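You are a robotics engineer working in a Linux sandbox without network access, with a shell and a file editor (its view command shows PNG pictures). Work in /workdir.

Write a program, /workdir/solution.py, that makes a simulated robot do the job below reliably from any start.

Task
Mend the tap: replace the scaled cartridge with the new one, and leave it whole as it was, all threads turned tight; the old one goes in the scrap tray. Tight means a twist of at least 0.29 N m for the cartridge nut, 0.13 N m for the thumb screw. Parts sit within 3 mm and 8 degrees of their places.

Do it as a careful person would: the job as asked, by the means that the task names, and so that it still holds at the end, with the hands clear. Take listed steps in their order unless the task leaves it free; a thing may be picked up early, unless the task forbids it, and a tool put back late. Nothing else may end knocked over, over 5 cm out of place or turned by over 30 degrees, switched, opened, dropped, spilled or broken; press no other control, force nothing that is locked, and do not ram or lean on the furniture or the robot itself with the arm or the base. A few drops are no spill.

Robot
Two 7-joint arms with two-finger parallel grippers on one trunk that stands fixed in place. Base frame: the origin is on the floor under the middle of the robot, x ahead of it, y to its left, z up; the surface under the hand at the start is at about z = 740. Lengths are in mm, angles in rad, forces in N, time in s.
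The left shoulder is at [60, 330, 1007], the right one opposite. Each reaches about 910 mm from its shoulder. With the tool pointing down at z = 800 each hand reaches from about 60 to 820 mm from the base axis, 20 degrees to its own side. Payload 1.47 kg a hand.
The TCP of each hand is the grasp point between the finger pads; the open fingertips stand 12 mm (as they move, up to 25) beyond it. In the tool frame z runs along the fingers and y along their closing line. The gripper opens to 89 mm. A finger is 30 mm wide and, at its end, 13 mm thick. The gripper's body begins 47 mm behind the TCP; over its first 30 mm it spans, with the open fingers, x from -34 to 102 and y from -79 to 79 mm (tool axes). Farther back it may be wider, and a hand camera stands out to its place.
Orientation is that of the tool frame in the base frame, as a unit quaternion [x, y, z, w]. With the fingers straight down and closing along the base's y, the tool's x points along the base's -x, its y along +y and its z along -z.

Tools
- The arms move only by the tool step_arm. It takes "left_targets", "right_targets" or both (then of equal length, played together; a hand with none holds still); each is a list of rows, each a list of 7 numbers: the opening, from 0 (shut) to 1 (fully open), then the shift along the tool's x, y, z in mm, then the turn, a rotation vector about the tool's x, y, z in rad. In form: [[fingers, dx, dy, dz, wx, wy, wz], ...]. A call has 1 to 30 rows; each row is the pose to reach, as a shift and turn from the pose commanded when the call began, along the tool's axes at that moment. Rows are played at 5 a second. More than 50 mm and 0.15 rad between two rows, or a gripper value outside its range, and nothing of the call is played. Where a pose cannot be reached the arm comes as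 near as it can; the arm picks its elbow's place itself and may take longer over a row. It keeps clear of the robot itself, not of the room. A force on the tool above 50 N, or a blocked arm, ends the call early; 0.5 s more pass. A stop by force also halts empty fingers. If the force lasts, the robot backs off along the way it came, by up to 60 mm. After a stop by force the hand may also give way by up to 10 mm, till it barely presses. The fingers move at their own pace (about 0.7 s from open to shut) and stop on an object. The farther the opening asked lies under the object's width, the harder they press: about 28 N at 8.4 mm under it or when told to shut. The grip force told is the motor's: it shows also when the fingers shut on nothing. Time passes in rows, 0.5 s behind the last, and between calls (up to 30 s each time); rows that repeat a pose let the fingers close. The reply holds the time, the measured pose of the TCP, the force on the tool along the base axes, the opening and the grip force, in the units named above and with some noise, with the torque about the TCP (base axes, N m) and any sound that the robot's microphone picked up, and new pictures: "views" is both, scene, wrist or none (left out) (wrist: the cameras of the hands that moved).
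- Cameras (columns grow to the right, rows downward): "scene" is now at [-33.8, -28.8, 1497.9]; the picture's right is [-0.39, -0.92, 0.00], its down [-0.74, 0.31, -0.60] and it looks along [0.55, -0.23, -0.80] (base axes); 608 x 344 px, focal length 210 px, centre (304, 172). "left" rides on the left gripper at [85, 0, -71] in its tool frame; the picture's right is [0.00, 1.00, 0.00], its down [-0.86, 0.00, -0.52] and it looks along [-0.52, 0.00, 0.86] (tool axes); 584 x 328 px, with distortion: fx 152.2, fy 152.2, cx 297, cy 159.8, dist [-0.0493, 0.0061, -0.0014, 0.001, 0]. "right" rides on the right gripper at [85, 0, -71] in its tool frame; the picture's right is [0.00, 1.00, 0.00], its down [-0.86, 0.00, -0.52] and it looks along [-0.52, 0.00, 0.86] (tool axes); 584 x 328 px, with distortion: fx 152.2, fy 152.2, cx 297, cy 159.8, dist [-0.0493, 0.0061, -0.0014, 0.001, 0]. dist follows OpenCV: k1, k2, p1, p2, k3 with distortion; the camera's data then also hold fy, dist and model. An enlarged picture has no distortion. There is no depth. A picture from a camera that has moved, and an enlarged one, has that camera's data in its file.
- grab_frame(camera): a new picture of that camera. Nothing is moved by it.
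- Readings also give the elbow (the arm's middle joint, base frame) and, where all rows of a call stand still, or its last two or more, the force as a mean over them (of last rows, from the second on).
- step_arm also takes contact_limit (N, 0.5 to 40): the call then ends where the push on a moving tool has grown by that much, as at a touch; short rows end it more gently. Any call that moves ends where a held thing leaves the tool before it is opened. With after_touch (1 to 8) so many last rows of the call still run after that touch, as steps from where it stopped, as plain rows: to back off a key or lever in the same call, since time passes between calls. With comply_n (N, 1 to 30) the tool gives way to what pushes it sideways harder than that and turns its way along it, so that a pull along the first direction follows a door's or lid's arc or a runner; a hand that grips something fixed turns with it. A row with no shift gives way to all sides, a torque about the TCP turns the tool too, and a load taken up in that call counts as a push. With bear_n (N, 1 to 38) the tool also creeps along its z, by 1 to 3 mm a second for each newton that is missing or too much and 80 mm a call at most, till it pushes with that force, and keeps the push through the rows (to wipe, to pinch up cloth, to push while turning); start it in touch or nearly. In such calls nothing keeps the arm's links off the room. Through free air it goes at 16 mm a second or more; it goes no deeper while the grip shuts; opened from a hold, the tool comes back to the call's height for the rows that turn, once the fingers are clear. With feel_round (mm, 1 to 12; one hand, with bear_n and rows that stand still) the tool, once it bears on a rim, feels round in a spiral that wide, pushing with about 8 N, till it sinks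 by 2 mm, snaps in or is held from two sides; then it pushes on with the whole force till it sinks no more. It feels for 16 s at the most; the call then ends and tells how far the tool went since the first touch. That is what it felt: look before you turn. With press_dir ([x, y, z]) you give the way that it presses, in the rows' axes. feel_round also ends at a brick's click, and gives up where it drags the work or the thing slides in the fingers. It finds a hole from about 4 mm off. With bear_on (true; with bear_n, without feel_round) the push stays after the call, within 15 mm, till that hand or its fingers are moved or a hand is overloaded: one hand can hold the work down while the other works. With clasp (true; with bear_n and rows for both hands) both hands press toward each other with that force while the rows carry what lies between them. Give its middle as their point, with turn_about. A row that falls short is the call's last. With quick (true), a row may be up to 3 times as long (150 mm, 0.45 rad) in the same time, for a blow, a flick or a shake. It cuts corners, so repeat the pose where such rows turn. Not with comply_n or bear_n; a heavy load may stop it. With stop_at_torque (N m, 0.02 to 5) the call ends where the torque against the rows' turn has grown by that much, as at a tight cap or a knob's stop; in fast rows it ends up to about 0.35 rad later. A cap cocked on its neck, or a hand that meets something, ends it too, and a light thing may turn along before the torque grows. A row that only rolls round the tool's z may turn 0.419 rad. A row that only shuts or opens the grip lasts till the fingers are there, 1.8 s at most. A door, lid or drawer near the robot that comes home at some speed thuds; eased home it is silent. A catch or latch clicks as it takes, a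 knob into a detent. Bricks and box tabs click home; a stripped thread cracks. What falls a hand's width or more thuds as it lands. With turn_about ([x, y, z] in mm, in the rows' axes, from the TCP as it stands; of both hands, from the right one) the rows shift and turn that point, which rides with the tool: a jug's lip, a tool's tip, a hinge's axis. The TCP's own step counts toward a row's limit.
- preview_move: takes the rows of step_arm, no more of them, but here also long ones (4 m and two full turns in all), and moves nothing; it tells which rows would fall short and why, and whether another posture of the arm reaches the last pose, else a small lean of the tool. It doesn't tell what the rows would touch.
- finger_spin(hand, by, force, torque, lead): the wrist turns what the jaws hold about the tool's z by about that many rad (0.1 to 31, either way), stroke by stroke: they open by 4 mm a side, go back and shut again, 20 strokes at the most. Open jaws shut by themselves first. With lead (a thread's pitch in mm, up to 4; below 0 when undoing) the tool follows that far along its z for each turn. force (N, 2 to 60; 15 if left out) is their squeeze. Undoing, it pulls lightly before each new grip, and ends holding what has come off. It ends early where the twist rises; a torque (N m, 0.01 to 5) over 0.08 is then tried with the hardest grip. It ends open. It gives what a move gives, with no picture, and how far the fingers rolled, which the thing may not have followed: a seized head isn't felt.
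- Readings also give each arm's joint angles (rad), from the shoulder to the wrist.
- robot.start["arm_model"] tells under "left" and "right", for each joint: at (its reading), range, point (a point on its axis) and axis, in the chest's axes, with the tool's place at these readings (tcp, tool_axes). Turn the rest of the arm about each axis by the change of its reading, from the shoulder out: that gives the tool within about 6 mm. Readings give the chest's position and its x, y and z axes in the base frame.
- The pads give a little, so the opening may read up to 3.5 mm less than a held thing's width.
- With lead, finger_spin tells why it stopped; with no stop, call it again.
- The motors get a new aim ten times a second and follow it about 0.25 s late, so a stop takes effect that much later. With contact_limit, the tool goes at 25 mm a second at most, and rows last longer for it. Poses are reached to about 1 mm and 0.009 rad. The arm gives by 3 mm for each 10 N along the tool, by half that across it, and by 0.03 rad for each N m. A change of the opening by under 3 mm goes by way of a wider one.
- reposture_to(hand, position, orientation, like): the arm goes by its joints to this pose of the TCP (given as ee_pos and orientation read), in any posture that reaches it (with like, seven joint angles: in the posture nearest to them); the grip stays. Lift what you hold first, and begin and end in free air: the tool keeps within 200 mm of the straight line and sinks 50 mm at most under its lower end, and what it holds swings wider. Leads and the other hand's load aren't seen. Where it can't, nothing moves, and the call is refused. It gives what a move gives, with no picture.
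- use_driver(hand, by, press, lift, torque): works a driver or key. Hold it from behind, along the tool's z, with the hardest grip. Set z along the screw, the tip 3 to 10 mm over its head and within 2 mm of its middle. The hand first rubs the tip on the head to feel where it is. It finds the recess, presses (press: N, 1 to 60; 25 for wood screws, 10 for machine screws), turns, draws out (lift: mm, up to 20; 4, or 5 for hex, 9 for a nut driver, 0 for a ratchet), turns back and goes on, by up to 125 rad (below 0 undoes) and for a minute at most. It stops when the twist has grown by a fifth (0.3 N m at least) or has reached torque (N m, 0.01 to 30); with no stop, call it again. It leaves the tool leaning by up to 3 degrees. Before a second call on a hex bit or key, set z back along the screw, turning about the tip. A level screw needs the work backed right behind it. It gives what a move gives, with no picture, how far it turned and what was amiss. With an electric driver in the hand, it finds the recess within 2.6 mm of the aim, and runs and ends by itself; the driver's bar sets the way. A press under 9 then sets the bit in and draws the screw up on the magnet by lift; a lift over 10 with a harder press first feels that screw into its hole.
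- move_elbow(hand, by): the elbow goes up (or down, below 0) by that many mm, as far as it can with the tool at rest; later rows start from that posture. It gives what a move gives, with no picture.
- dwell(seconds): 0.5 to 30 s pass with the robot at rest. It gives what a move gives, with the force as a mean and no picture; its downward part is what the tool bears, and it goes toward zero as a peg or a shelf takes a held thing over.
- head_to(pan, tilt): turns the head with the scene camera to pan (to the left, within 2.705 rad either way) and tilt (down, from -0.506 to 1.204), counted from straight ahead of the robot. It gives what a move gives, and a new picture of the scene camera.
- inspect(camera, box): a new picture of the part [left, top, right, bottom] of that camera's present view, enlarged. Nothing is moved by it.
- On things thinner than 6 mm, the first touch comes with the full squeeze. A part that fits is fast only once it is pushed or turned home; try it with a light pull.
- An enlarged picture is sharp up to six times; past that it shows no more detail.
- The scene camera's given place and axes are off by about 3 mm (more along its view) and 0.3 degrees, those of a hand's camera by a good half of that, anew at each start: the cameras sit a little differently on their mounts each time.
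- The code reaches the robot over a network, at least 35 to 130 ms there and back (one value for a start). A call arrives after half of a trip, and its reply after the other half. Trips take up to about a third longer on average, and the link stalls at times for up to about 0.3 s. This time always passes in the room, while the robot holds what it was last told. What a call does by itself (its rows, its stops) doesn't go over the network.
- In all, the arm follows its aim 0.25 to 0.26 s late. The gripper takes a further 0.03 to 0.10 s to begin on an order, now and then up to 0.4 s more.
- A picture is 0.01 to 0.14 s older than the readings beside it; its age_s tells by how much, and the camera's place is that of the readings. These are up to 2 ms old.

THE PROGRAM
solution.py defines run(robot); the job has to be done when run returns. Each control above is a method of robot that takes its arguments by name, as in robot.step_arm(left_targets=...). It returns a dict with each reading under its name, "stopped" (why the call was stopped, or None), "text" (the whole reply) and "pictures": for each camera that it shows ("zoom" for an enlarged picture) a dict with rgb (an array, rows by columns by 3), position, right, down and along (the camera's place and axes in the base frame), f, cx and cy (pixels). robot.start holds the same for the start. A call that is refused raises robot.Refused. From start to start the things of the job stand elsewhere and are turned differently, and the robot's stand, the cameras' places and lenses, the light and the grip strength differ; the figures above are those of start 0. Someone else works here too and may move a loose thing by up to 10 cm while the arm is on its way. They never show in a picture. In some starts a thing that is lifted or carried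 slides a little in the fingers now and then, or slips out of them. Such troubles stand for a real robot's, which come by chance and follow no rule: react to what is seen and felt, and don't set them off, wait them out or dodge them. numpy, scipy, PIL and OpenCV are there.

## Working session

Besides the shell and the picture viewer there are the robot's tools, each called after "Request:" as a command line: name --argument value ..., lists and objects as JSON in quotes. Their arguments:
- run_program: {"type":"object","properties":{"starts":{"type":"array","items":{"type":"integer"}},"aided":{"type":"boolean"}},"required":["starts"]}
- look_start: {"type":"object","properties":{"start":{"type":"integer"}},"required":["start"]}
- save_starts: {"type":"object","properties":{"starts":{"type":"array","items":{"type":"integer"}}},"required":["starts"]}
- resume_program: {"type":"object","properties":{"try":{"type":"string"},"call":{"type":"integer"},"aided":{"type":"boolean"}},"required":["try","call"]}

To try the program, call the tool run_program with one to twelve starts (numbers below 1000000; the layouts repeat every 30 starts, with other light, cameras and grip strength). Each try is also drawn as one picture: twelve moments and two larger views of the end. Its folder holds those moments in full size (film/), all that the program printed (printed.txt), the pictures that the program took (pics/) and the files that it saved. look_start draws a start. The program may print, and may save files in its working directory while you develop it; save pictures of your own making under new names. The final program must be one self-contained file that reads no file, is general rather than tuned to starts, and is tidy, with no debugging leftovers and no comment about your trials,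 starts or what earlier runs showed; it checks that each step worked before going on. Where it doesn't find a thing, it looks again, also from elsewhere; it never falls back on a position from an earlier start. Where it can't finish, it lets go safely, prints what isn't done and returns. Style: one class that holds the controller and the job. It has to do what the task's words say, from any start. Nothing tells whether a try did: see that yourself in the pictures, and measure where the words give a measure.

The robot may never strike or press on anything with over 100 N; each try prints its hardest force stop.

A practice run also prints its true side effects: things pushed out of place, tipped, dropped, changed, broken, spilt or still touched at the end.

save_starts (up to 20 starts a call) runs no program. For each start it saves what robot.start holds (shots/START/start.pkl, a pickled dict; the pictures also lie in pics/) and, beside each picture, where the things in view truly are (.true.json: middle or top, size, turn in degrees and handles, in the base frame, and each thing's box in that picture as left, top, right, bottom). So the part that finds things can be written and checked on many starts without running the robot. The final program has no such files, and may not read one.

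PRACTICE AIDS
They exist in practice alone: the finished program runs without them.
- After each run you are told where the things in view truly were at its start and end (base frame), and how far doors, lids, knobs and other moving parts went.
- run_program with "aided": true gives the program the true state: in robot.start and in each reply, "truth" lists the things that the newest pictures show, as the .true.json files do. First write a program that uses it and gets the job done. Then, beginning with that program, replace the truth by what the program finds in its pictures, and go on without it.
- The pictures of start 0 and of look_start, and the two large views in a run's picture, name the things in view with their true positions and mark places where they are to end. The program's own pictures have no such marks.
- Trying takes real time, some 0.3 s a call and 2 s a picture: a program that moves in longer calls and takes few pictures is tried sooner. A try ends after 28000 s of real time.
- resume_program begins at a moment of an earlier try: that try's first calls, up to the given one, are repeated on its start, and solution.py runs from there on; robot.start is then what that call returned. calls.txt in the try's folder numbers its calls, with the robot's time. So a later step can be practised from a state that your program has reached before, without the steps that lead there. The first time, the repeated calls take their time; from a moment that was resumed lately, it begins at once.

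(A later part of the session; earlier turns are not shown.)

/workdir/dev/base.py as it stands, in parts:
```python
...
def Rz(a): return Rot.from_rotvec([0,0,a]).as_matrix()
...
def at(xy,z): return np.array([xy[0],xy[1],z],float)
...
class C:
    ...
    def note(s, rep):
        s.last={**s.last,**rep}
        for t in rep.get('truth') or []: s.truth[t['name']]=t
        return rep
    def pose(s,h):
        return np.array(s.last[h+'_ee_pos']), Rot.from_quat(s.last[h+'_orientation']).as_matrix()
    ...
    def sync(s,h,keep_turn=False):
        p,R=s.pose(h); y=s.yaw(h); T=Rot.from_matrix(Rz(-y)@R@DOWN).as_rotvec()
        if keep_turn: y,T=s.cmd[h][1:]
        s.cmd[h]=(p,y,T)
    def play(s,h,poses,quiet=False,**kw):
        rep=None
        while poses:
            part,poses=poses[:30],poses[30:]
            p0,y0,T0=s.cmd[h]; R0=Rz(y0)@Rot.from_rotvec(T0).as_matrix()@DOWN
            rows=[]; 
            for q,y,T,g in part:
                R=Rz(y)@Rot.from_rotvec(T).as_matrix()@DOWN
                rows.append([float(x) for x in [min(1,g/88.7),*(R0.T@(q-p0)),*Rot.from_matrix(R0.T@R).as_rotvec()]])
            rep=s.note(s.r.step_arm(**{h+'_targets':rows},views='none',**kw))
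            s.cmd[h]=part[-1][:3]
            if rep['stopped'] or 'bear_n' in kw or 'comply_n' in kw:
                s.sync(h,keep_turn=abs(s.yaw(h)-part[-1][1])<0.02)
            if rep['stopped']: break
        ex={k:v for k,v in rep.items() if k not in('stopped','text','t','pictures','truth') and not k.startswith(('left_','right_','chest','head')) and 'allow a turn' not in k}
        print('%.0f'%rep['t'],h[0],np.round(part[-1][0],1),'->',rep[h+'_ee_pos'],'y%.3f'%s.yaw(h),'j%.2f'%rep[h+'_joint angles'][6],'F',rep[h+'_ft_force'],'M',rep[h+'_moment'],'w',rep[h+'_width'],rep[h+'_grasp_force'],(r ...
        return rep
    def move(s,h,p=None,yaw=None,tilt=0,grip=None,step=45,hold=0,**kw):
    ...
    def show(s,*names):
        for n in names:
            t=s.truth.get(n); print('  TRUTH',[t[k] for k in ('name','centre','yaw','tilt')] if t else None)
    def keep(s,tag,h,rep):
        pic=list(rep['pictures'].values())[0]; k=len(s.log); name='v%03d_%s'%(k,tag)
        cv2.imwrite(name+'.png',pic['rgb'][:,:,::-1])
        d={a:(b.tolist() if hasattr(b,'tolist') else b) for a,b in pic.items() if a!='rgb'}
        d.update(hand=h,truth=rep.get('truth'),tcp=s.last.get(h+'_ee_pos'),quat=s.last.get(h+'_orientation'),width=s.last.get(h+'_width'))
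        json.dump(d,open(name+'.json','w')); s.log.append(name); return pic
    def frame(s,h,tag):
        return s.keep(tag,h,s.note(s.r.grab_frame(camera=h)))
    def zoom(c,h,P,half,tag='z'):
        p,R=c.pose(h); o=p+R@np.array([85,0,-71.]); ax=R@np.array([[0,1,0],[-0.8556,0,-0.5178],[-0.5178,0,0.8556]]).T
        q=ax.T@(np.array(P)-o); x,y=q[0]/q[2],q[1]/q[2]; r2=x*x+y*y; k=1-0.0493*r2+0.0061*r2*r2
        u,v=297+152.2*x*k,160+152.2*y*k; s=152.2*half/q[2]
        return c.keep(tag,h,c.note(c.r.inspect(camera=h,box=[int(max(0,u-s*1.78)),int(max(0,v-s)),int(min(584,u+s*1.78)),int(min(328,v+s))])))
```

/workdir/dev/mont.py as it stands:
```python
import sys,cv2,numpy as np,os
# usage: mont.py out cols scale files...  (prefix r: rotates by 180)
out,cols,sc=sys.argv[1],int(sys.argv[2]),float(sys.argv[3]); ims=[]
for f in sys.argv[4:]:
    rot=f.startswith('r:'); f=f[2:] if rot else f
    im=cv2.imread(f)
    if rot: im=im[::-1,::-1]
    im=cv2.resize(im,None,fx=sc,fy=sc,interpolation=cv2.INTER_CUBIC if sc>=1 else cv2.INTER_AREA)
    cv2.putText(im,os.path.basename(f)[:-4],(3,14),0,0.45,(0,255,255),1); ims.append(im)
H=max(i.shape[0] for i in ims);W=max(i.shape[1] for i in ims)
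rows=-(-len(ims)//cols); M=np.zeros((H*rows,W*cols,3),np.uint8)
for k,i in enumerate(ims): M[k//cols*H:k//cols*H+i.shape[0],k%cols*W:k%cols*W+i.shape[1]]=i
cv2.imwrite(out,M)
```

View /workdir/pics/a.png

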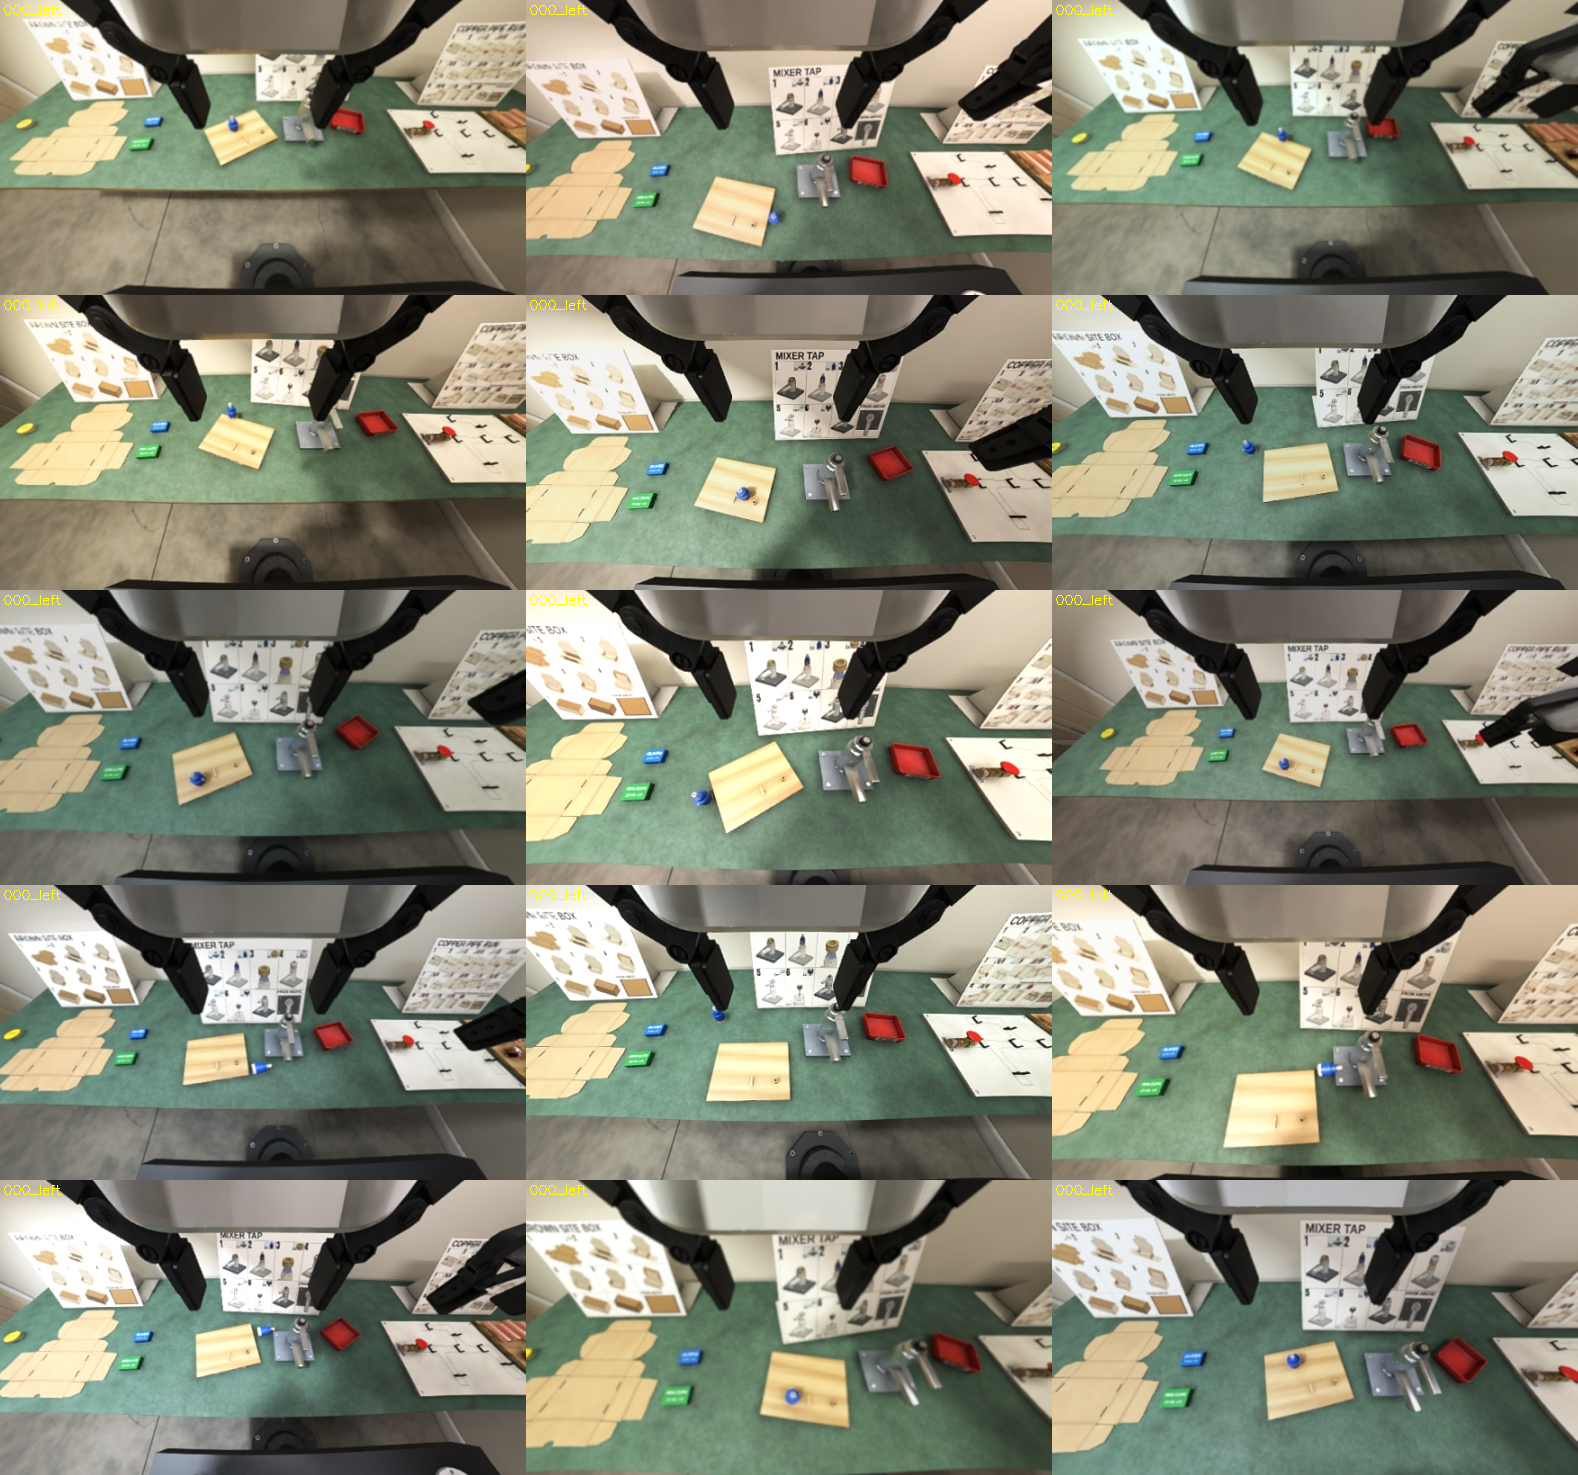

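```bash
cd /workdir; ls runs/014_start0/ | grep png | tr '\n' ' '; cd runs/014_start0; python3 ../../dev/mont.py ../../pics/a.png 4 0.68 $(ls v*.png | sed -n '2,29p' | sed 's/^/r:/')
```

```text
film.png v000_tap.png v001_tap.png v002_held_screw.png v003_socket.png v004_parked.png v005_lever_on.png v006_held_lever.png v007_parked.png v008_dome_on.png v009_held_dome.png v010_parked.png v011_nut_on.png v012_held_nut.png v013_parked.png v014_old_on.png v015_old_on.png v016_held_old.png v017_tray.png v018_empty.png v019_empty.png v020_new.png v021_held_new.png v022_new_over.png v023_new_on.png v024_pick.png v025_nut_over.png v026_nut_set.png v027_nut_done.png v028_pick.png v029_dome_over.png v030_dome_done.png v031_pick.png v032_lever_over.png v033_lever_done.png v034_pick.png v035_screw_over.png v036_done.png 
```

View /workdir/pics/a.png

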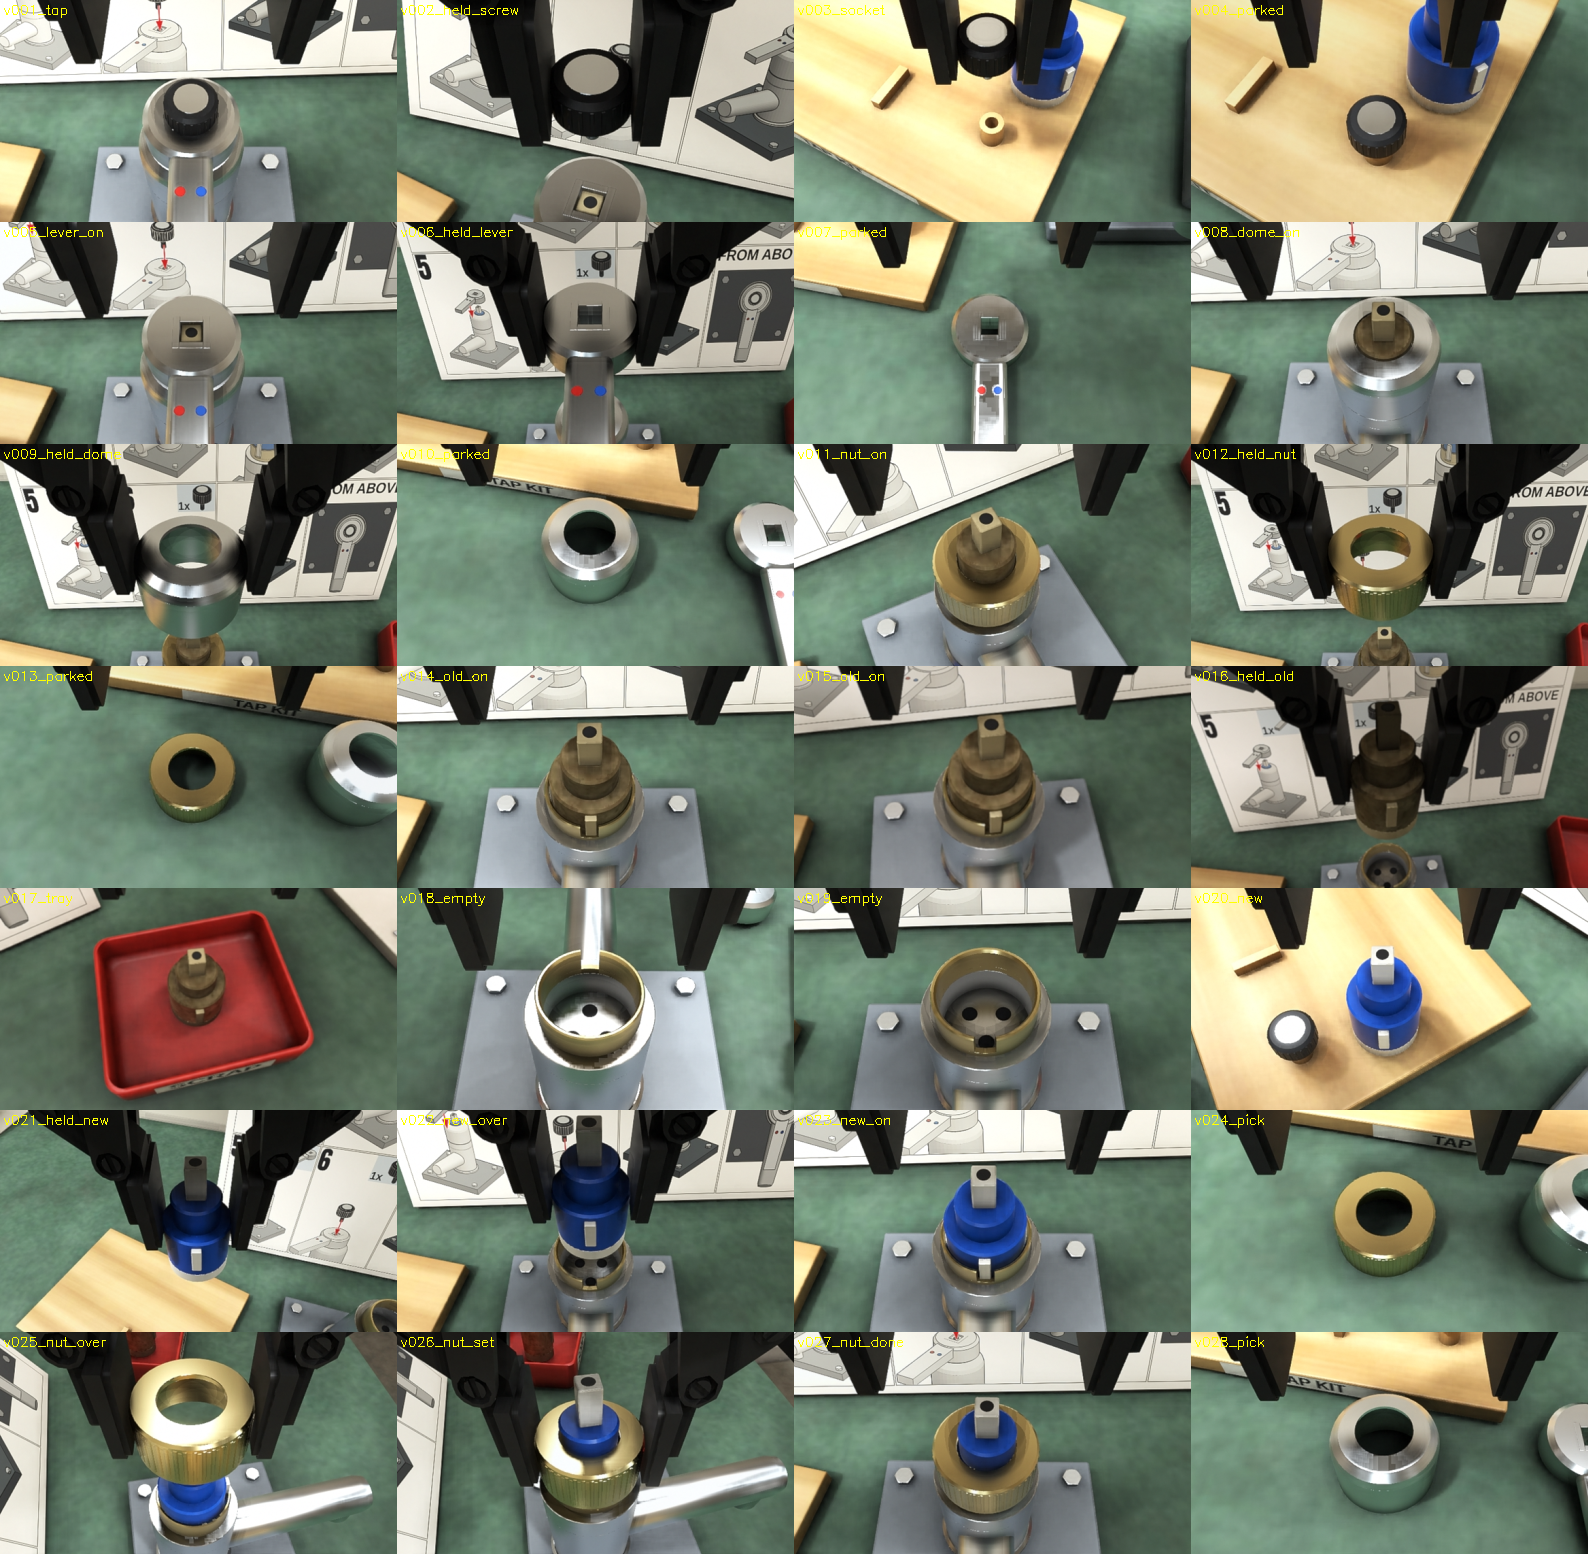

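```bash
cd /workdir; python3 - <<'E'
s=open('dev/base.py').read()
s=s.replace("""            if rep['stopped']: break
        ex=""","""            elif abs(rep[h+'_ft_force'][2])<2 and np.linalg.norm(s.pose(h)[0]-s.cmd[h][0])>2.5: print('   RESYNC',np.round(s.pose(h)[0]-s.cmd[h][0],1)); s.sync(h,True)
            if rep['stopped']: break
        ex=""")
open('dev/base.py','w').write(s)
E
cat > dev/p1.py <<'E'
L,Rr='left','right'
class Job(C):
    def T(s,n): return np.array(s.truth[n]['centre'],float)
    def go(s,h,xy,z,yaw,grip=None,high=960,**kw):
        p=s.cmd[h][0]
        if np.linalg.norm(p[:2]-xy[:2])>10:
            if p[2]<high: s.move(h,at(p,high))
            s.move(h,at(xy,max(high,z)),yaw,grip=grip)
        return s.move(h,at(xy,z),yaw,grip=grip,**kw)
def run(robot):
    s=Job(robot)
    s.move(Rr,[330,-450,1100],-0.5)
    s.move(L,[360,60,1150],0); s.frame(L,'survey')
    s.keep('survey',L,s.note(robot.inspect(camera=L,box=[147,50,447,218])))
    tap=s.T('cover dome')
    s.go(L,tap+[0,0,0],950,0); s.zoom(L,at(tap,850)-[10,0,0],75,'tap')
    for y in (0,1.6,3.2,4.7):
        s.go(L,tap,935,y); s.zoom(L,at(tap,885),45,'tap')
    s.move(L,yaw=0.3)
    b=s.truth['tap kit board']; sock=s.T('tap kit board')+Rz(np.radians(b['yaw']))@[70,-40,0]
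    s.go(L,sock,900,0.3); s.zoom(L,at(sock,765),90,'socket'); s.zoom(L,at(sock,765),35,'socket')
    s.show('new cartridge')
    c=s.T('new cartridge')
    s.go(L,c,900,0.5); s.zoom(L,c,55,'new'); s.show('new cartridge')
    if s.truth['new cartridge']['tilt']>10:
        s.go(L,c,930,np.pi); s.zoom(L,c,55,'new'); return
    for k in range(3):
        c=s.T('new cartridge'); y=np.radians(s.truth['new cartridge']['yaw']+90); y=(y-0.3)%(2*np.pi)+0.3
        if y>5.5: y-=np.pi
        if s.truth['new cartridge']['tilt']>10: break
        s.go(L,c,c[2]+75,y,grip=50); s.show('new cartridge'); s.move(L,at(c,c[2]+21)); s.move(L,grip=20); s.show('new cartridge')
        s.move(L,at(c,950)); s.show('new cartridge'); s.move(L,at(tap,950),1.0); s.show('new cartridge'); s.move(L,at(c,950),2.0)
        s.zoom(L,at(c,935),50,'held_new'); s.show('new cartridge')
        s.move(L,at(c,c[2]+28)); s.show('new cartridge'); s.move(L,at(c,c[2]+17),step=4,contact_limit=3); s.move(L,grip=50); s.move(L,at(c,c[2]+90)); s.zoom(L,c,55,'new'); s.show('new cartridge')
E
cat dev/base.py dev/p1.py > solution.py
```

```text
(no output)
```

Request:
run_program --starts '[1,2,3,4,5,7,9,11,17,19,20,24]' --aided true

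```text
start 1: the program ran to its end; ended at 67 s after 50 calls; force stops 0; side effects: none; picture: runs/015_start1/film.png
truly, at the start (base frame, mm): new cartridge middle [623.0, 206.0, 787.0], turned -179.0 degrees; tap lever middle [613.0, -50.0, 873.0], turned -90.0 degrees; cover dome middle [647.0, -50.0, 846.0], turned -90.0 degrees; thumb screw middle [647.0, -50.0, 881.0], turned -90.0 degrees; scrap top [671.0, -237.0, 744.0], turned -107.0 degrees; tap kit board middle [605.0, 182.0, 754.0], turned -60.0 degrees; mixer tap middle [612.0, -50.0, 790.0], turned -90.0 degrees
truly, at the end (base frame, mm): new cartridge middle [645.0, 178.0, 771.0], turned 24.0 degrees; tap lever middle [613.0, -50.0, 873.0], turned -90.0 degrees; cover dome middle [647.0, -50.0, 846.0], turned -90.0 degrees; thumb screw middle [647.0, -50.0, 881.0], turned -90.0 degrees; scrap top [671.0, -237.0, 744.0], turned -107.0 degrees; tap kit board middle [605.0, 182.0, 754.0], turned -60.0 degrees; mixer tap middle [612.0, -50.0, 790.0], turned -90.0 degrees; olive pack middle [672.0, 540.0, 749.0], turned -86.0 degrees; clip pack middle [562.0, 540.0, 749.0], turned -86.0 degrees; tap leaflet middle [900.0, -85.0, 873.0], turned -89.0 degrees
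3, -0.01] w 34.3 27.8 stopped in row 3 (left hand): the force on the tool changed by as much as was asked; the commanded pose now li {'stopped in row 3 (left hand)': "the force on the tool changed by as much as was asked; the commanded pose now lies on the row's line, as far along as the tool got"}
50 l [623.  205.3 807.9] -> [623.8, 205.4, 807.8] y1.998 j-1.03 F [0.1, -0.5, -0.5] M [-0.04, -0.01, -0.03] w 50.4 0.0  
51 l [623. 206. 877.] -> [624.8, 206.0, 876.8] y1.998 j-1.00 F [-0.3, -0.8, -0.2] M [0.02, 0.03, -0.01] w 50.4 0.1  
  TRUTH ['new cartridge', [624.0, 205.0, 787.0], 24.0, 0]
52 l [624. 205. 862.] -> [625.6, 204.2, 862.2] y1.989 j-1.01 F [0.1, 0.3, 0.5] M [-0.01, -0.03, -0.02] w 50.4 0.1  
  TRUTH ['new cartridge', [624.0, 205.0, 787.0], 24.0, 0]
54 l [624. 205. 808.] -> [624.8, 205.2, 807.8] y1.991 j-1.03 F [-0.5, 0.3, -0.2] M [0.02, -0.02, -0.01] w 50.4 0.1  
54 l [624. 205. 808.] -> [624.8, 205.1, 807.8] y1.991 j-1.03 F [0.2, -1.1, 0.5] M [0.0, -0.01, -0.03] w 34.5 28.4  
  TRUTH ['new cartridge', [625.0, 206.0, 787.0], 24.0, 0]
   RESYNC [3.6 1.8 4.3]
56 l [624. 205. 950.] -> [627.6, 206.8, 954.3] y1.991 j-0.99 F [0.5, 0.0, -1.4] M [-0.02, 0.01, -0.02] w 34.5 28.0  
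  TRUTH ['new cartridge', [627.0, 207.0, 934.0], 24.0, 0]
59 l [647. -50. 950.] -> [646.0, -47.8, 948.0] y1.002 j-1.56 F [1.3, 3.4, 3.3] M [0.29, -0.11, 0.01] w 34.5 27.3  
  TRUTH ['new cartridge', [647.0, -47.0, 926.0], -33.0, 41]
   RESYNC [-2.2 -1.3 -3. ]
61 l [624. 205. 950.] -> [621.8, 203.7, 947.0] y2.001 j-0.98 F [0.1, -0.8, -1.5] M [-0.04, 0.02, 0.01] w 34.5 28.0  
  TRUTH ['new cartridge', [621.0, 205.0, 925.0], 25.0, 41]
63 l [624. 205. 815.] -> [622.1, 204.2, 814.3] y2.000 j-1.00 F [-0.3, -0.7, -1.0] M [0.01, -0.03, 0.0] w 34.5 28.0  
  TRUTH ['new cartridge', [622.0, 205.0, 792.0], 25.0, 41]
64 l [624. 205. 804.] -> [623.2, 205.3, 810.2] y2.000 j-1.01 F [-0.3, 1.2, 0.5] M [-0.02, -0.01, -0.03] w 34.5 28.2 stopped in row 3 (left hand): the force on the tool changed by as much as was asked; the commanded pose now li {'stopped in row 3 (left hand)': "the force on the tool changed by as much as was asked; the commanded pose now lies on the row's line, as far along as the tool got"}
65 l [623.2 205.3 810.2] -> [623.2, 205.3, 810.3] y2.000 j-1.01 F [-0.7, -0.4, 0.6] M [-0.01, 0.02, 0.05] w 50.3 0.2  
67 l [624. 205. 877.] -> [624.5, 205.3, 876.6] y2.001 j-0.99 F [-0.1, 0.2, -0.4] M [0.0, 0.02, 0.01] w 50.3 0.1  
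  TRUTH ['new cartridge', [645.0, 178.0, 771.0], 24.0, 90]

start 2: the program ran to its end; ended at 73 s after 61 calls; force stops 0; side effects: none; picture: runs/015_start2/film.png
truly, at the start (base frame, mm): new cartridge middle [312.0, 196.0, 773.0], turned 42.0 degrees; tap lever middle [413.0, 50.0, 873.0], turned -90.0 degrees; cover dome middle [447.0, 50.0, 846.0], turned -90.0 degrees; thumb screw middle [447.0, 50.0, 881.0], turned -90.0 degrees; scrap top [461.0, -140.0, 744.0], turned -104.0 degrees; mixer tap middle [412.0, 50.0, 790.0], turned -90.0 degrees; scrap tray middle [461.0, -140.0, 755.0], turned -104.0 degrees; tap leaflet middle [654.0, -3.0, 873.0], turned -85.0 degrees; tap kit board middle [343.0, 322.0, 754.0], turned -102.0 degrees
truly, at the end (base frame, mm): new cartridge middle [313.0, 196.0, 773.0], turned 25.0 degrees; tap lever middle [413.0, 50.0, 873.0], turned -90.0 degrees; cover dome middle [447.0, 50.0, 846.0], turned -90.0 degrees; thumb screw middle [447.0, 50.0, 881.0], turned -90.0 degrees; scrap top [461.0, -140.0, 744.0], turned -104.0 degrees; tap kit board middle [343.0, 322.0, 754.0], turned -102.0 degrees; mixer tap middle [412.0, 50.0, 790.0], turned -90.0 degrees; scrap tray middle [461.0, -140.0, 755.0], turned -104.0 degrees; tap leaflet middle [654.0, -3.0, 873.0], turned -85.0 degrees
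> [313.0, 195.7, 794.3] y1.998 j-0.76 F [0.6, 0.6, -0.2] M [-0.03, -0.01, 0.0] w 34.3 27.9 stopped in row 3 (left hand): the force on the tool changed by as much as was asked; the commanded pose now li {'stopped in row 3 (left hand)': "the force on the tool changed by as much as was asked; the commanded pose now lies on the row's line, as far along as the tool got"}
56 l [313.  195.7 794.3] -> [312.9, 195.7, 794.3] y1.998 j-0.76 F [-0.8, 1.2, 0.0] M [-0.01, 0.02, 0.01] w 50.5 0.1  
58 l [312. 196. 863.] -> [312.1, 196.0, 863.2] y1.998 j-0.77 F [-0.1, 0.3, 0.3] M [-0.02, 0.02, 0.0] w 50.5 0.1  
  TRUTH ['new cartridge', [313.0, 196.0, 773.0], 24.0, 0]
58 l [313. 196. 848.] -> [312.4, 196.2, 847.9] y1.989 j-0.78 F [0.0, 0.8, 0.8] M [-0.04, 0.0, 0.0] w 50.5 0.1  
  TRUTH ['new cartridge', [313.0, 196.0, 773.0], 24.0, 0]
60 l [313. 196. 794.] -> [312.3, 195.6, 793.7] y1.989 j-0.76 F [0.4, 0.1, -0.3] M [-0.02, 0.03, 0.0] w 50.5 0.0  
61 l [313. 196. 794.] -> [312.2, 195.5, 793.8] y1.989 j-0.76 F [-0.6, 0.1, 2.1] M [0.0, 0.05, -0.03] w 34.5 27.8  
  TRUTH ['new cartridge', [312.0, 195.0, 773.0], 24.0, 0]
63 l [313. 196. 950.] -> [312.0, 195.9, 949.3] y1.989 j-0.78 F [-0.5, 0.6, -0.8] M [-0.02, 0.03, -0.01] w 34.5 28.0  
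  TRUTH ['new cartridge', [312.0, 196.0, 928.0], 24.0, 0]
65 l [447.  50. 950.] -> [446.5, 49.9, 949.6] y1.006 j-1.50 F [0.8, -0.4, -1.3] M [-0.01, 0.0, -0.03] w 34.5 28.0  
  TRUTH ['new cartridge', [446.0, 50.0, 929.0], -32.0, 0]
68 l [313. 196. 950.] -> [311.2, 196.8, 949.7] y2.000 j-0.76 F [-1.2, -0.2, -1.0] M [-0.03, -0.01, 0.02] w 34.5 28.2  
  TRUTH ['new cartridge', [311.0, 197.0, 929.0], 25.0, 0]
69 l [313. 196. 801.] -> [313.1, 196.0, 801.3] y1.998 j-0.74 F [0.8, -0.1, -0.7] M [0.02, 0.0, 0.03] w 34.5 28.2  
  TRUTH ['new cartridge', [313.0, 196.0, 781.0], 25.0, 0]
71 l [313. 196. 790.] -> [313.1, 195.6, 793.8] y1.998 j-0.74 F [-0.5, -0.1, 0.9] M [-0.02, 0.03, 0.0] w 34.5 27.5 stopped in row 3 (left hand): the force on the tool changed by as much as was asked; the commanded pose now li {'stopped in row 3 (left hand)': "the force on the tool changed by as much as was asked; the commanded pose now lies on the row's line, as far along as the tool got"}
72 l [313.1 195.6 793.8] -> [312.2, 195.6, 793.9] y1.998 j-0.74 F [1.0, -0.1, 0.2] M [0.01, 0.01, 0.0] w 50.7 0.1  
73 l [313. 196. 863.] -> [312.0, 196.8, 862.8] y1.998 j-0.76 F [-0.6, -0.4, -0.6] M [0.01, -0.02, -0.01] w 50.7 0.1  
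  TRUTH ['new cartridge', [313.0, 196.0, 773.0], 25.0, 0]

start 3: the program ran to its end; ended at 61 s after 49 calls; force stops 0; side effects: none; picture: runs/015_start3/film.png
truly, at the start (base frame, mm): new cartridge middle [602.0, 245.0, 787.0], turned 38.0 degrees; tap lever middle [563.0, 0.0, 873.0], turned -90.0 degrees; cover dome middle [597.0, 0.0, 846.0], turned -90.0 degrees; thumb screw middle [597.0, 0.0, 881.0], turned -90.0 degrees; scrap top [664.0, -164.0, 744.0], turned -97.0 degrees; mixer tap middle [562.0, 0.0, 790.0], turned -90.0 degrees; scrap tray middle [664.0, -164.0, 755.0], turned -97.0 degrees; tap kit board middle [521.0, 268.0, 754.0], turned -112.0 degrees
truly, at the end (base frame, mm): new cartridge middle [735.0, 346.0, 757.0], turned 104.0 degrees; tap lever middle [563.0, 0.0, 873.0], turned -90.0 degrees; cover dome middle [597.0, 0.0, 846.0], turned -90.0 degrees; thumb screw middle [597.0, 0.0, 881.0], turned -90.0 degrees; scrap top [664.0, -164.0, 744.0], turned -97.0 degrees; tap kit board middle [521.0, 268.0, 754.0], turned -112.0 degrees; mixer tap middle [562.0, 0.0, 790.0], turned -90.0 degrees; tap leaflet middle [837.0, 7.0, 873.0], turned -91.0 degrees; olive pack middle [622.0, 590.0, 749.0], turned -86.0 degrees; clip pack middle [512.0, 590.0, 749.0], turned -86.0 degrees; scrap tray middle [664.0, -164.0, 755.0], turned -97.0 degrees
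602.0, 245.0, 793.0], 25.0, 0]
42 l [602. 245. 804.] -> [601.4, 244.7, 809.1] y2.001 j-1.26 F [0.7, -0.2, 0.7] M [0.02, 0.0, 0.01] w 34.3 27.5 stopped in row 3 (left hand): the force on the tool changed by as much as was asked; the commanded pose now li {'stopped in row 3 (left hand)': "the force on the tool changed by as much as was asked; the commanded pose now lies on the row's line, as far along as the tool got"}
43 l [601.4 244.7 809.1] -> [601.4, 244.7, 809.0] y2.001 j-1.26 F [-0.5, -0.1, -0.6] M [0.01, -0.01, 0.0] w 50.6 0.0  
44 l [602. 245. 877.] -> [602.6, 246.3, 876.8] y2.001 j-1.20 F [-0.6, -0.3, -0.3] M [0.0, 0.0, 0.02] w 50.6 0.0  
  TRUTH ['new cartridge', [602.0, 244.0, 787.0], 25.0, 0]
45 l [602. 244. 862.] -> [602.7, 244.7, 862.2] y2.008 j-1.20 F [0.9, -0.1, 0.0] M [-0.03, -0.02, 0.0] w 50.6 0.1  
  TRUTH ['new cartridge', [602.0, 244.0, 787.0], 25.0, 0]
47 l [602. 244. 808.] -> [602.2, 244.1, 807.6] y2.008 j-1.26 F [-0.4, 0.3, 0.1] M [-0.01, -0.01, 0.0] w 50.6 0.1  
48 l [602. 244. 808.] -> [602.3, 244.2, 807.8] y2.008 j-1.26 F [-0.3, 0.6, -0.2] M [-0.02, -0.04, 0.04] w 34.3 27.6  
  TRUTH ['new cartridge', [602.0, 245.0, 787.0], 25.0, 0]
50 l [602. 244. 950.] -> [602.1, 244.8, 950.4] y2.008 j-1.13 F [0.5, -0.3, -2.1] M [0.03, 0.01, -0.01] w 34.3 28.1  
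  TRUTH ['new cartridge', [602.0, 245.0, 929.0], 25.0, 0]
52 l [597.   0. 950.] -> [597.3, -0.0, 948.8] y1.002 j-1.71 F [-1.0, 0.0, -0.5] M [0.02, 0.0, 0.01] w 34.3 28.3  
  TRUTH ['new cartridge', [597.0, 0.0, 928.0], -33.0, 0]
54 l [602. 244. 950.] -> [602.2, 244.2, 950.0] y2.001 j-1.15 F [0.6, 1.3, 0.2] M [0.02, 0.02, 0.02] w 34.3 27.5  
  TRUTH ['new cartridge', [602.0, 245.0, 929.0], 24.0, 0]
57 l [602. 244. 815.] -> [602.6, 244.7, 814.1] y1.998 j-1.26 F [0.3, 0.8, -0.7] M [-0.01, 0.02, 0.03] w 20.3 0.1 stopped in row 5 (left hand): the held thing left the tool; the commanded pose is now the measured one {'heard': 'thud', 'stopped in row 5 (left hand)': 'the held thing left the tool; the commanded pose is now the measured one'}
  TRUTH ['new cartridge', [735.0, 347.0, 757.0], 104.0, 90]
58 l [602. 244. 804.] -> [601.8, 244.3, 804.1] y1.998 j-1.26 F [0.3, -0.1, 0.3] M [0.01, 0.0, 0.04] w 20.3 0.0  
59 l [602. 244. 804.] -> [601.7, 244.4, 804.1] y1.998 j-1.26 F [-0.9, 0.1, -0.7] M [-0.03, 0.01, -0.04] w 50.4 0.1  
60 l [602. 244. 877.] -> [602.3, 244.1, 877.7] y1.998 j-1.19 F [0.4, 0.2, 0.2] M [0.0, -0.02, -0.03] w 50.4 0.1  
  TRUTH ['new cartridge', [735.0, 346.0, 757.0], 104.0, 90]

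start 4: the program ran to its end; ended at 83 s after 61 calls; force stops 0; side effects: none; picture: runs/015_start4/film.png
truly, at the start (base frame, mm): new cartridge middle [667.0, 213.0, 787.0], turned 147.0 degrees; tap lever middle [563.0, -100.0, 873.0], turned -90.0 degrees; cover dome middle [597.0, -100.0, 846.0], turned -90.0 degrees; thumb screw middle [597.0, -100.0, 881.0], turned -90.0 degrees; scrap top [635.0, -350.0, 744.0], turned -82.0 degrees; tap kit board middle [566.0, 185.0, 754.0], turned -111.0 degrees; mixer tap middle [562.0, -100.0, 790.0], turned -90.0 degrees; scrap tray middle [635.0, -350.0, 755.0], turned -82.0 degrees
truly, at the end (base frame, mm): new cartridge middle [666.0, 213.0, 787.0], turned 24.0 degrees; tap lever middle [563.0, -100.0, 873.0], turned -90.0 degrees; cover dome middle [597.0, -100.0, 846.0], turned -90.0 degrees; thumb screw middle [597.0, -100.0, 881.0], turned -90.0 degrees; scrap top [635.0, -350.0, 744.0], turned -82.0 degrees; tap kit board middle [566.0, 185.0, 754.0], turned -111.0 degrees; olive pack middle [622.0, 490.0, 749.0], turned -86.0 degrees; tap leaflet middle [836.0, -74.0, 873.0], turned -97.0 degrees; mixer tap middle [562.0, -100.0, 790.0], turned -90.0 degrees; clip pack middle [512.0, 490.0, 749.0], turned -86.0 degrees; brown site box right inner wall middle [504.0, 599.0, 741.0], turned to 0.0 degrees (shut 90.0, open 0.0)
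truly, parts that move: brown site box right inner wall turns from 90 (shut) to 0 (open) degrees: 0 at the start, 0 to 0 on the way, 0 at the end
12.6, 808.5] y2.001 j-1.25 F [-0.3, -0.4, 0.8] M [0.01, -0.04, 0.02] w 34.4 28.2 stopped in row 3 (left hand): the force on the tool changed by as much as was asked; the commanded pose now li {'stopped in row 3 (left hand)': "the force on the tool changed by as much as was asked; the commanded pose now lies on the row's line, as far along as the tool got"}
65 l [667.4 212.6 808.5] -> [667.4, 212.5, 808.5] y2.001 j-1.25 F [-0.3, 0.1, -0.2] M [-0.02, -0.01, -0.01] w 50.3 0.0  
67 l [667. 213. 877.] -> [667.0, 213.4, 877.4] y2.001 j-1.21 F [0.8, 0.1, 0.0] M [-0.03, 0.0, 0.04] w 50.3 0.2  
  TRUTH ['new cartridge', [667.0, 212.0, 787.0], 24.0, 0]
68 l [667. 212. 862.] -> [666.6, 212.6, 862.2] y1.994 j-1.22 F [0.1, -1.1, -0.5] M [0.01, -0.03, -0.02] w 50.3 0.0  
  TRUTH ['new cartridge', [667.0, 212.0, 787.0], 24.0, 0]
69 l [667. 212. 808.] -> [666.7, 212.3, 807.6] y1.994 j-1.26 F [0.3, 0.4, -0.3] M [-0.02, 0.0, 0.01] w 50.3 0.1  
70 l [667. 212. 808.] -> [666.7, 212.3, 807.6] y1.994 j-1.26 F [0.0, 0.0, -0.4] M [0.0, -0.01, 0.0] w 34.2 28.0  
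  TRUTH ['new cartridge', [667.0, 212.0, 787.0], 24.0, 0]
72 l [667. 212. 950.] -> [667.1, 212.8, 949.5] y1.994 j-1.19 F [-0.4, -0.3, -0.3] M [0.03, 0.02, 0.04] w 34.2 28.2  
  TRUTH ['new cartridge', [667.0, 212.0, 929.0], 24.0, 0]
75 l [ 597. -100.  950.] -> [596.1, -100.9, 953.2] y0.999 j-1.57 F [-1.8, 0.9, 4.6] M [0.02, 0.07, 0.02] w 34.0 28.1  
  TRUTH ['new cartridge', [596.0, -101.0, 928.0], -33.0, 7]
77 l [667. 212. 950.] -> [666.0, 212.6, 949.4] y2.000 j-1.18 F [-0.2, -0.3, -2.1] M [0.04, -0.03, 0.02] w 34.0 28.0  
  TRUTH ['new cartridge', [667.0, 213.0, 925.0], 25.0, 3]
79 l [667. 212. 815.] -> [666.2, 213.1, 814.4] y2.001 j-1.24 F [-0.5, 0.4, -0.7] M [-0.01, -0.01, -0.03] w 34.0 27.8  
  TRUTH ['new cartridge', [666.0, 213.0, 789.0], 25.0, 3]
80 l [667. 212. 804.] -> [666.8, 212.8, 812.6] y2.001 j-1.24 F [0.2, 0.5, -0.8] M [0.01, 0.01, 0.0] w 34.0 27.7 stopped in row 3 (left hand): the force on the tool changed by as much as was asked; the commanded pose now li {'stopped in row 3 (left hand)': "the force on the tool changed by as much as was asked; the commanded pose now lies on the row's line, as far along as the tool got"}
81 l [666.8 212.8 812.6] -> [666.7, 212.7, 812.6] y2.001 j-1.24 F [-0.1, 0.5, 0.5] M [-0.01, 0.0, 0.04] w 50.1 0.1  
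83 l [667. 212. 877.] -> [666.6, 211.1, 877.2] y2.001 j-1.20 F [0.0, -0.1, -0.7] M [0.02, 0.03, -0.01] w 50.1 0.1  
  TRUTH ['new cartridge', [666.0, 213.0, 787.0], 24.0, 0]

start 5: the program ran to its end; ended at 86 s after 63 calls; force stops 0; side effects: none; picture: runs/015_start5/film.png
truly, at the start (base frame, mm): new cartridge middle [384.0, 208.0, 787.0], turned -156.0 degrees; tap lever middle [413.0, -50.0, 873.0], turned -90.0 degrees; cover dome middle [447.0, -50.0, 846.0], turned -90.0 degrees; thumb screw middle [447.0, -50.0, 881.0], turned -90.0 degrees; scrap top [493.0, -294.0, 744.0], turned -73.0 degrees; mixer tap middle [412.0, -50.0, 790.0], turned -90.0 degrees; scrap tray middle [493.0, -294.0, 755.0], turned -73.0 degrees; tap kit board middle [414.0, 238.0, 754.0], turned -101.0 degrees; tap leaflet middle [700.0, -87.0, 873.0], turned -89.0 degrees
truly, at the end (base frame, mm): new cartridge middle [384.0, 207.0, 787.0], turned 24.0 degrees; tap lever middle [413.0, -50.0, 873.0], turned -90.0 degrees; cover dome middle [447.0, -50.0, 846.0], turned -90.0 degrees; thumb screw middle [447.0, -50.0, 881.0], turned -90.0 degrees; scrap top [493.0, -294.0, 744.0], turned -73.0 degrees; tap kit board middle [414.0, 238.0, 754.0], turned -101.0 degrees; mixer tap middle [412.0, -50.0, 790.0], turned -90.0 degrees; clip pack middle [362.0, 540.0, 749.0], turned -86.0 degrees; olive pack middle [472.0, 540.0, 749.0], turned -86.0 degrees; scrap tray middle [493.0, -294.0, 755.0], turned -73.0 degrees; tap leaflet middle [700.0, -87.0, 873.0], turned -89.0 degrees
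truly, parts that move: brown site box right inner wall turns from 90 (shut) to 0 (open) degrees: 0 at the start, 0 to 0 on the way, 0 at the end
0, 208.4, 807.8] y1.997 j-0.84 F [0.0, -0.3, 0.4] M [0.04, -0.01, 0.01] w 34.4 27.9 stopped in row 3 (left hand): the force on the tool changed by as much as was asked; the commanded pose now li {'stopped in row 3 (left hand)': "the force on the tool changed by as much as was asked; the commanded pose now lies on the row's line, as far along as the tool got"}
68 l [384.  208.4 807.8] -> [384.0, 208.4, 807.8] y1.997 j-0.84 F [-0.1, -0.1, -0.5] M [0.01, 0.0, 0.01] w 50.2 0.1  
69 l [384. 208. 877.] -> [383.4, 207.3, 876.1] y1.997 j-0.88 F [-0.4, -0.2, -0.8] M [0.02, 0.03, 0.01] w 50.2 0.0  
  TRUTH ['new cartridge', [384.0, 208.0, 787.0], 25.0, 0]
70 l [384. 208. 862.] -> [383.7, 207.4, 860.7] y2.006 j-0.87 F [-0.3, 0.7, -0.4] M [-0.01, 0.02, 0.0] w 50.2 0.1  
  TRUTH ['new cartridge', [384.0, 208.0, 787.0], 25.0, 0]
72 l [384. 208. 808.] -> [383.4, 207.9, 807.1] y2.006 j-0.83 F [0.1, -0.1, -0.2] M [-0.01, -0.01, 0.01] w 50.2 0.1  
73 l [384. 208. 808.] -> [383.4, 207.9, 807.2] y2.006 j-0.83 F [-0.2, 0.8, -0.3] M [-0.05, -0.02, -0.02] w 34.4 28.0  
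  TRUTH ['new cartridge', [384.0, 207.0, 787.0], 25.0, 0]
75 l [384. 208. 950.] -> [384.0, 207.7, 949.3] y2.006 j-0.89 F [1.3, -0.1, -0.5] M [0.01, 0.01, -0.02] w 34.4 27.5  
  TRUTH ['new cartridge', [384.0, 207.0, 929.0], 25.0, 0]
77 l [447. -50. 950.] -> [447.0, -50.7, 949.3] y0.999 j-1.25 F [-0.2, 0.5, 0.0] M [-0.01, -0.03, 0.04] w 34.4 28.2  
  TRUTH ['new cartridge', [447.0, -51.0, 929.0], -33.0, 0]
80 l [384. 208. 950.] -> [383.8, 209.1, 948.9] y1.997 j-0.90 F [0.1, 0.6, -1.0] M [0.0, -0.01, 0.0] w 34.4 27.6  
  TRUTH ['new cartridge', [384.0, 208.0, 928.0], 24.0, 0]
82 l [384. 208. 815.] -> [382.8, 207.8, 814.5] y2.003 j-0.84 F [-0.2, 0.2, 0.5] M [0.0, -0.02, 0.01] w 34.4 28.0  
  TRUTH ['new cartridge', [383.0, 207.0, 794.0], 25.0, 0]
83 l [384. 208. 804.] -> [384.3, 207.3, 807.5] y2.001 j-0.83 F [0.7, 0.2, 0.7] M [0.0, -0.01, -0.01] w 34.4 27.5 stopped in row 3 (left hand): the force on the tool changed by as much as was asked; the commanded pose now li {'stopped in row 3 (left hand)': "the force on the tool changed by as much as was asked; the commanded pose now lies on the row's line, as far along as the tool got"}
84 l [384.3 207.3 807.5] -> [383.9, 207.5, 807.5] y2.001 j-0.83 F [-0.6, 0.1, 0.4] M [-0.01, 0.01, -0.03] w 50.3 0.1  
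85 l [384. 208. 877.] -> [383.4, 208.4, 877.3] y2.001 j-0.88 F [-0.1, -0.6, -1.1] M [0.0, 0.03, 0.02] w 50.3 0.1  
  TRUTH ['new cartridge', [384.0, 207.0, 787.0], 24.0, 0]

start 7: the program ran to its end; ended at 85 s after 63 calls; force stops 0; side effects: none; picture: runs/015_start7/film.png
truly, at the start (base frame, mm): new cartridge middle [514.0, 343.0, 773.0], turned -147.0 degrees; tap lever middle [463.0, -50.0, 873.0], turned -90.0 degrees; cover dome middle [497.0, -50.0, 846.0], turned -90.0 degrees; thumb screw middle [497.0, -50.0, 881.0], turned -90.0 degrees; scrap top [505.0, -248.0, 744.0], turned -115.0 degrees; tap kit board middle [445.0, 173.0, 754.0], turned -82.0 degrees; mixer tap middle [462.0, -50.0, 790.0], turned -90.0 degrees; scrap tray middle [505.0, -248.0, 755.0], turned -115.0 degrees
truly, at the end (base frame, mm): new cartridge middle [513.0, 342.0, 773.0], turned 25.0 degrees; tap lever middle [463.0, -50.0, 873.0], turned -90.0 degrees; cover dome middle [497.0, -50.0, 846.0], turned -90.0 degrees; thumb screw middle [497.0, -50.0, 881.0], turned -90.0 degrees; scrap top [505.0, -248.0, 744.0], turned -115.0 degrees; tap kit board middle [445.0, 173.0, 754.0], turned -82.0 degrees; olive pack middle [522.0, 540.0, 749.0], turned -86.0 degrees; clip pack middle [412.0, 540.0, 749.0], turned -86.0 degrees; brown site box right inner wall middle [404.0, 649.0, 741.0], turned to 0.0 degrees (shut 90.0, open 0.0); brown site box right wall top middle [404.0, 678.0, 741.0], turned to 0.0 degrees (shut 90.0, open 0.0); brown site box right back ear middle [485.0, 712.0, 741.0], turned to 0.0 degrees (shut 90.0, open 0.0); brown site box right outer wall middle [404.0, 707.0, 741.0], turned to 0.0 degrees (shut 90.0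, open 0.0); mixer tap middle [462.0, -50.0, 790.0], turned -90.0 degrees; brown site box right lid wing middle [571.0, 722.0, 741.0], turned to 0.0 degrees (shut 90.0, open 0.0); brown site box right front ear middle [323.0, 712.0, 741.0], turned to -0.0 degrees (shut 90.0, open 0.0); scrap tray middle [505.0, -248.0, 755.0], turned -115.0 degrees
truly, parts that move: brown site box right inner wall turns from 90 (shut) to 0 (open) degrees: 0 at the start, 0 to 0 on the way, 0 at the end; brown site box right wall top turns from 90 (shut) to 0 (open) degrees: 0 at the start, 0 to 0 on the way, 0 at the end; brown site box right back ear turns from 90 (shut) to 0 (open) degrees: 0 at the start, 0 to 0 on the way, 0 at the end; brown site box right outer wall turns from 90 (shut) to 0 (open) degrees: 0 at the start, 0 to 0 on the way, 0 at the end; brown site box right lid wing turns from 90 (shut) to 0 (open) degrees: 0 at the start, 0 to 0 on the way, 0 at the end; brown site box right front ear turns from 90 (shut) to 0 (open) degrees: -0 at the start, -0 to -0 on the way, -0 at the end
 F [-0.2, 0.4, 0.2] M [-0.03, 0.02, -0.03] w 34.4 28.0 stopped in row 4 (left hand): the force on the tool changed by as much as was asked; the commanded pose now li {'stopped in row 4 (left hand)': "the force on the tool changed by as much as was asked; the commanded pose now lies on the row's line, as far along as the tool got"}
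68 l [513.7 339.9 795.4] -> [513.6, 339.9, 795.4] y2.001 j-1.46 F [0.3, -0.4, -0.8] M [0.0, -0.02, -0.01] w 50.3 0.1  
69 l [514. 342. 863.] -> [513.6, 342.1, 863.1] y2.001 j-1.29 F [0.2, -0.8, 0.2] M [-0.03, -0.02, 0.0] w 50.3 0.0  
  TRUTH ['new cartridge', [513.0, 342.0, 773.0], 24.0, 0]
70 l [513. 342. 848.] -> [511.8, 343.3, 848.8] y1.991 j-1.33 F [0.4, 1.1, -0.5] M [0.01, 0.03, 0.0] w 50.3 0.1  
  TRUTH ['new cartridge', [513.0, 342.0, 773.0], 24.0, 0]
71 l [513. 342. 794.] -> [514.2, 342.5, 793.9] y1.991 j-1.48 F [-0.5, 0.8, 0.1] M [-0.04, 0.02, 0.0] w 50.3 0.1  
72 l [513. 342. 794.] -> [514.0, 342.2, 793.9] y1.991 j-1.48 F [0.0, 0.3, -0.2] M [0.0, -0.03, 0.01] w 34.5 28.3  
  TRUTH ['new cartridge', [514.0, 343.0, 773.0], 24.0, 0]
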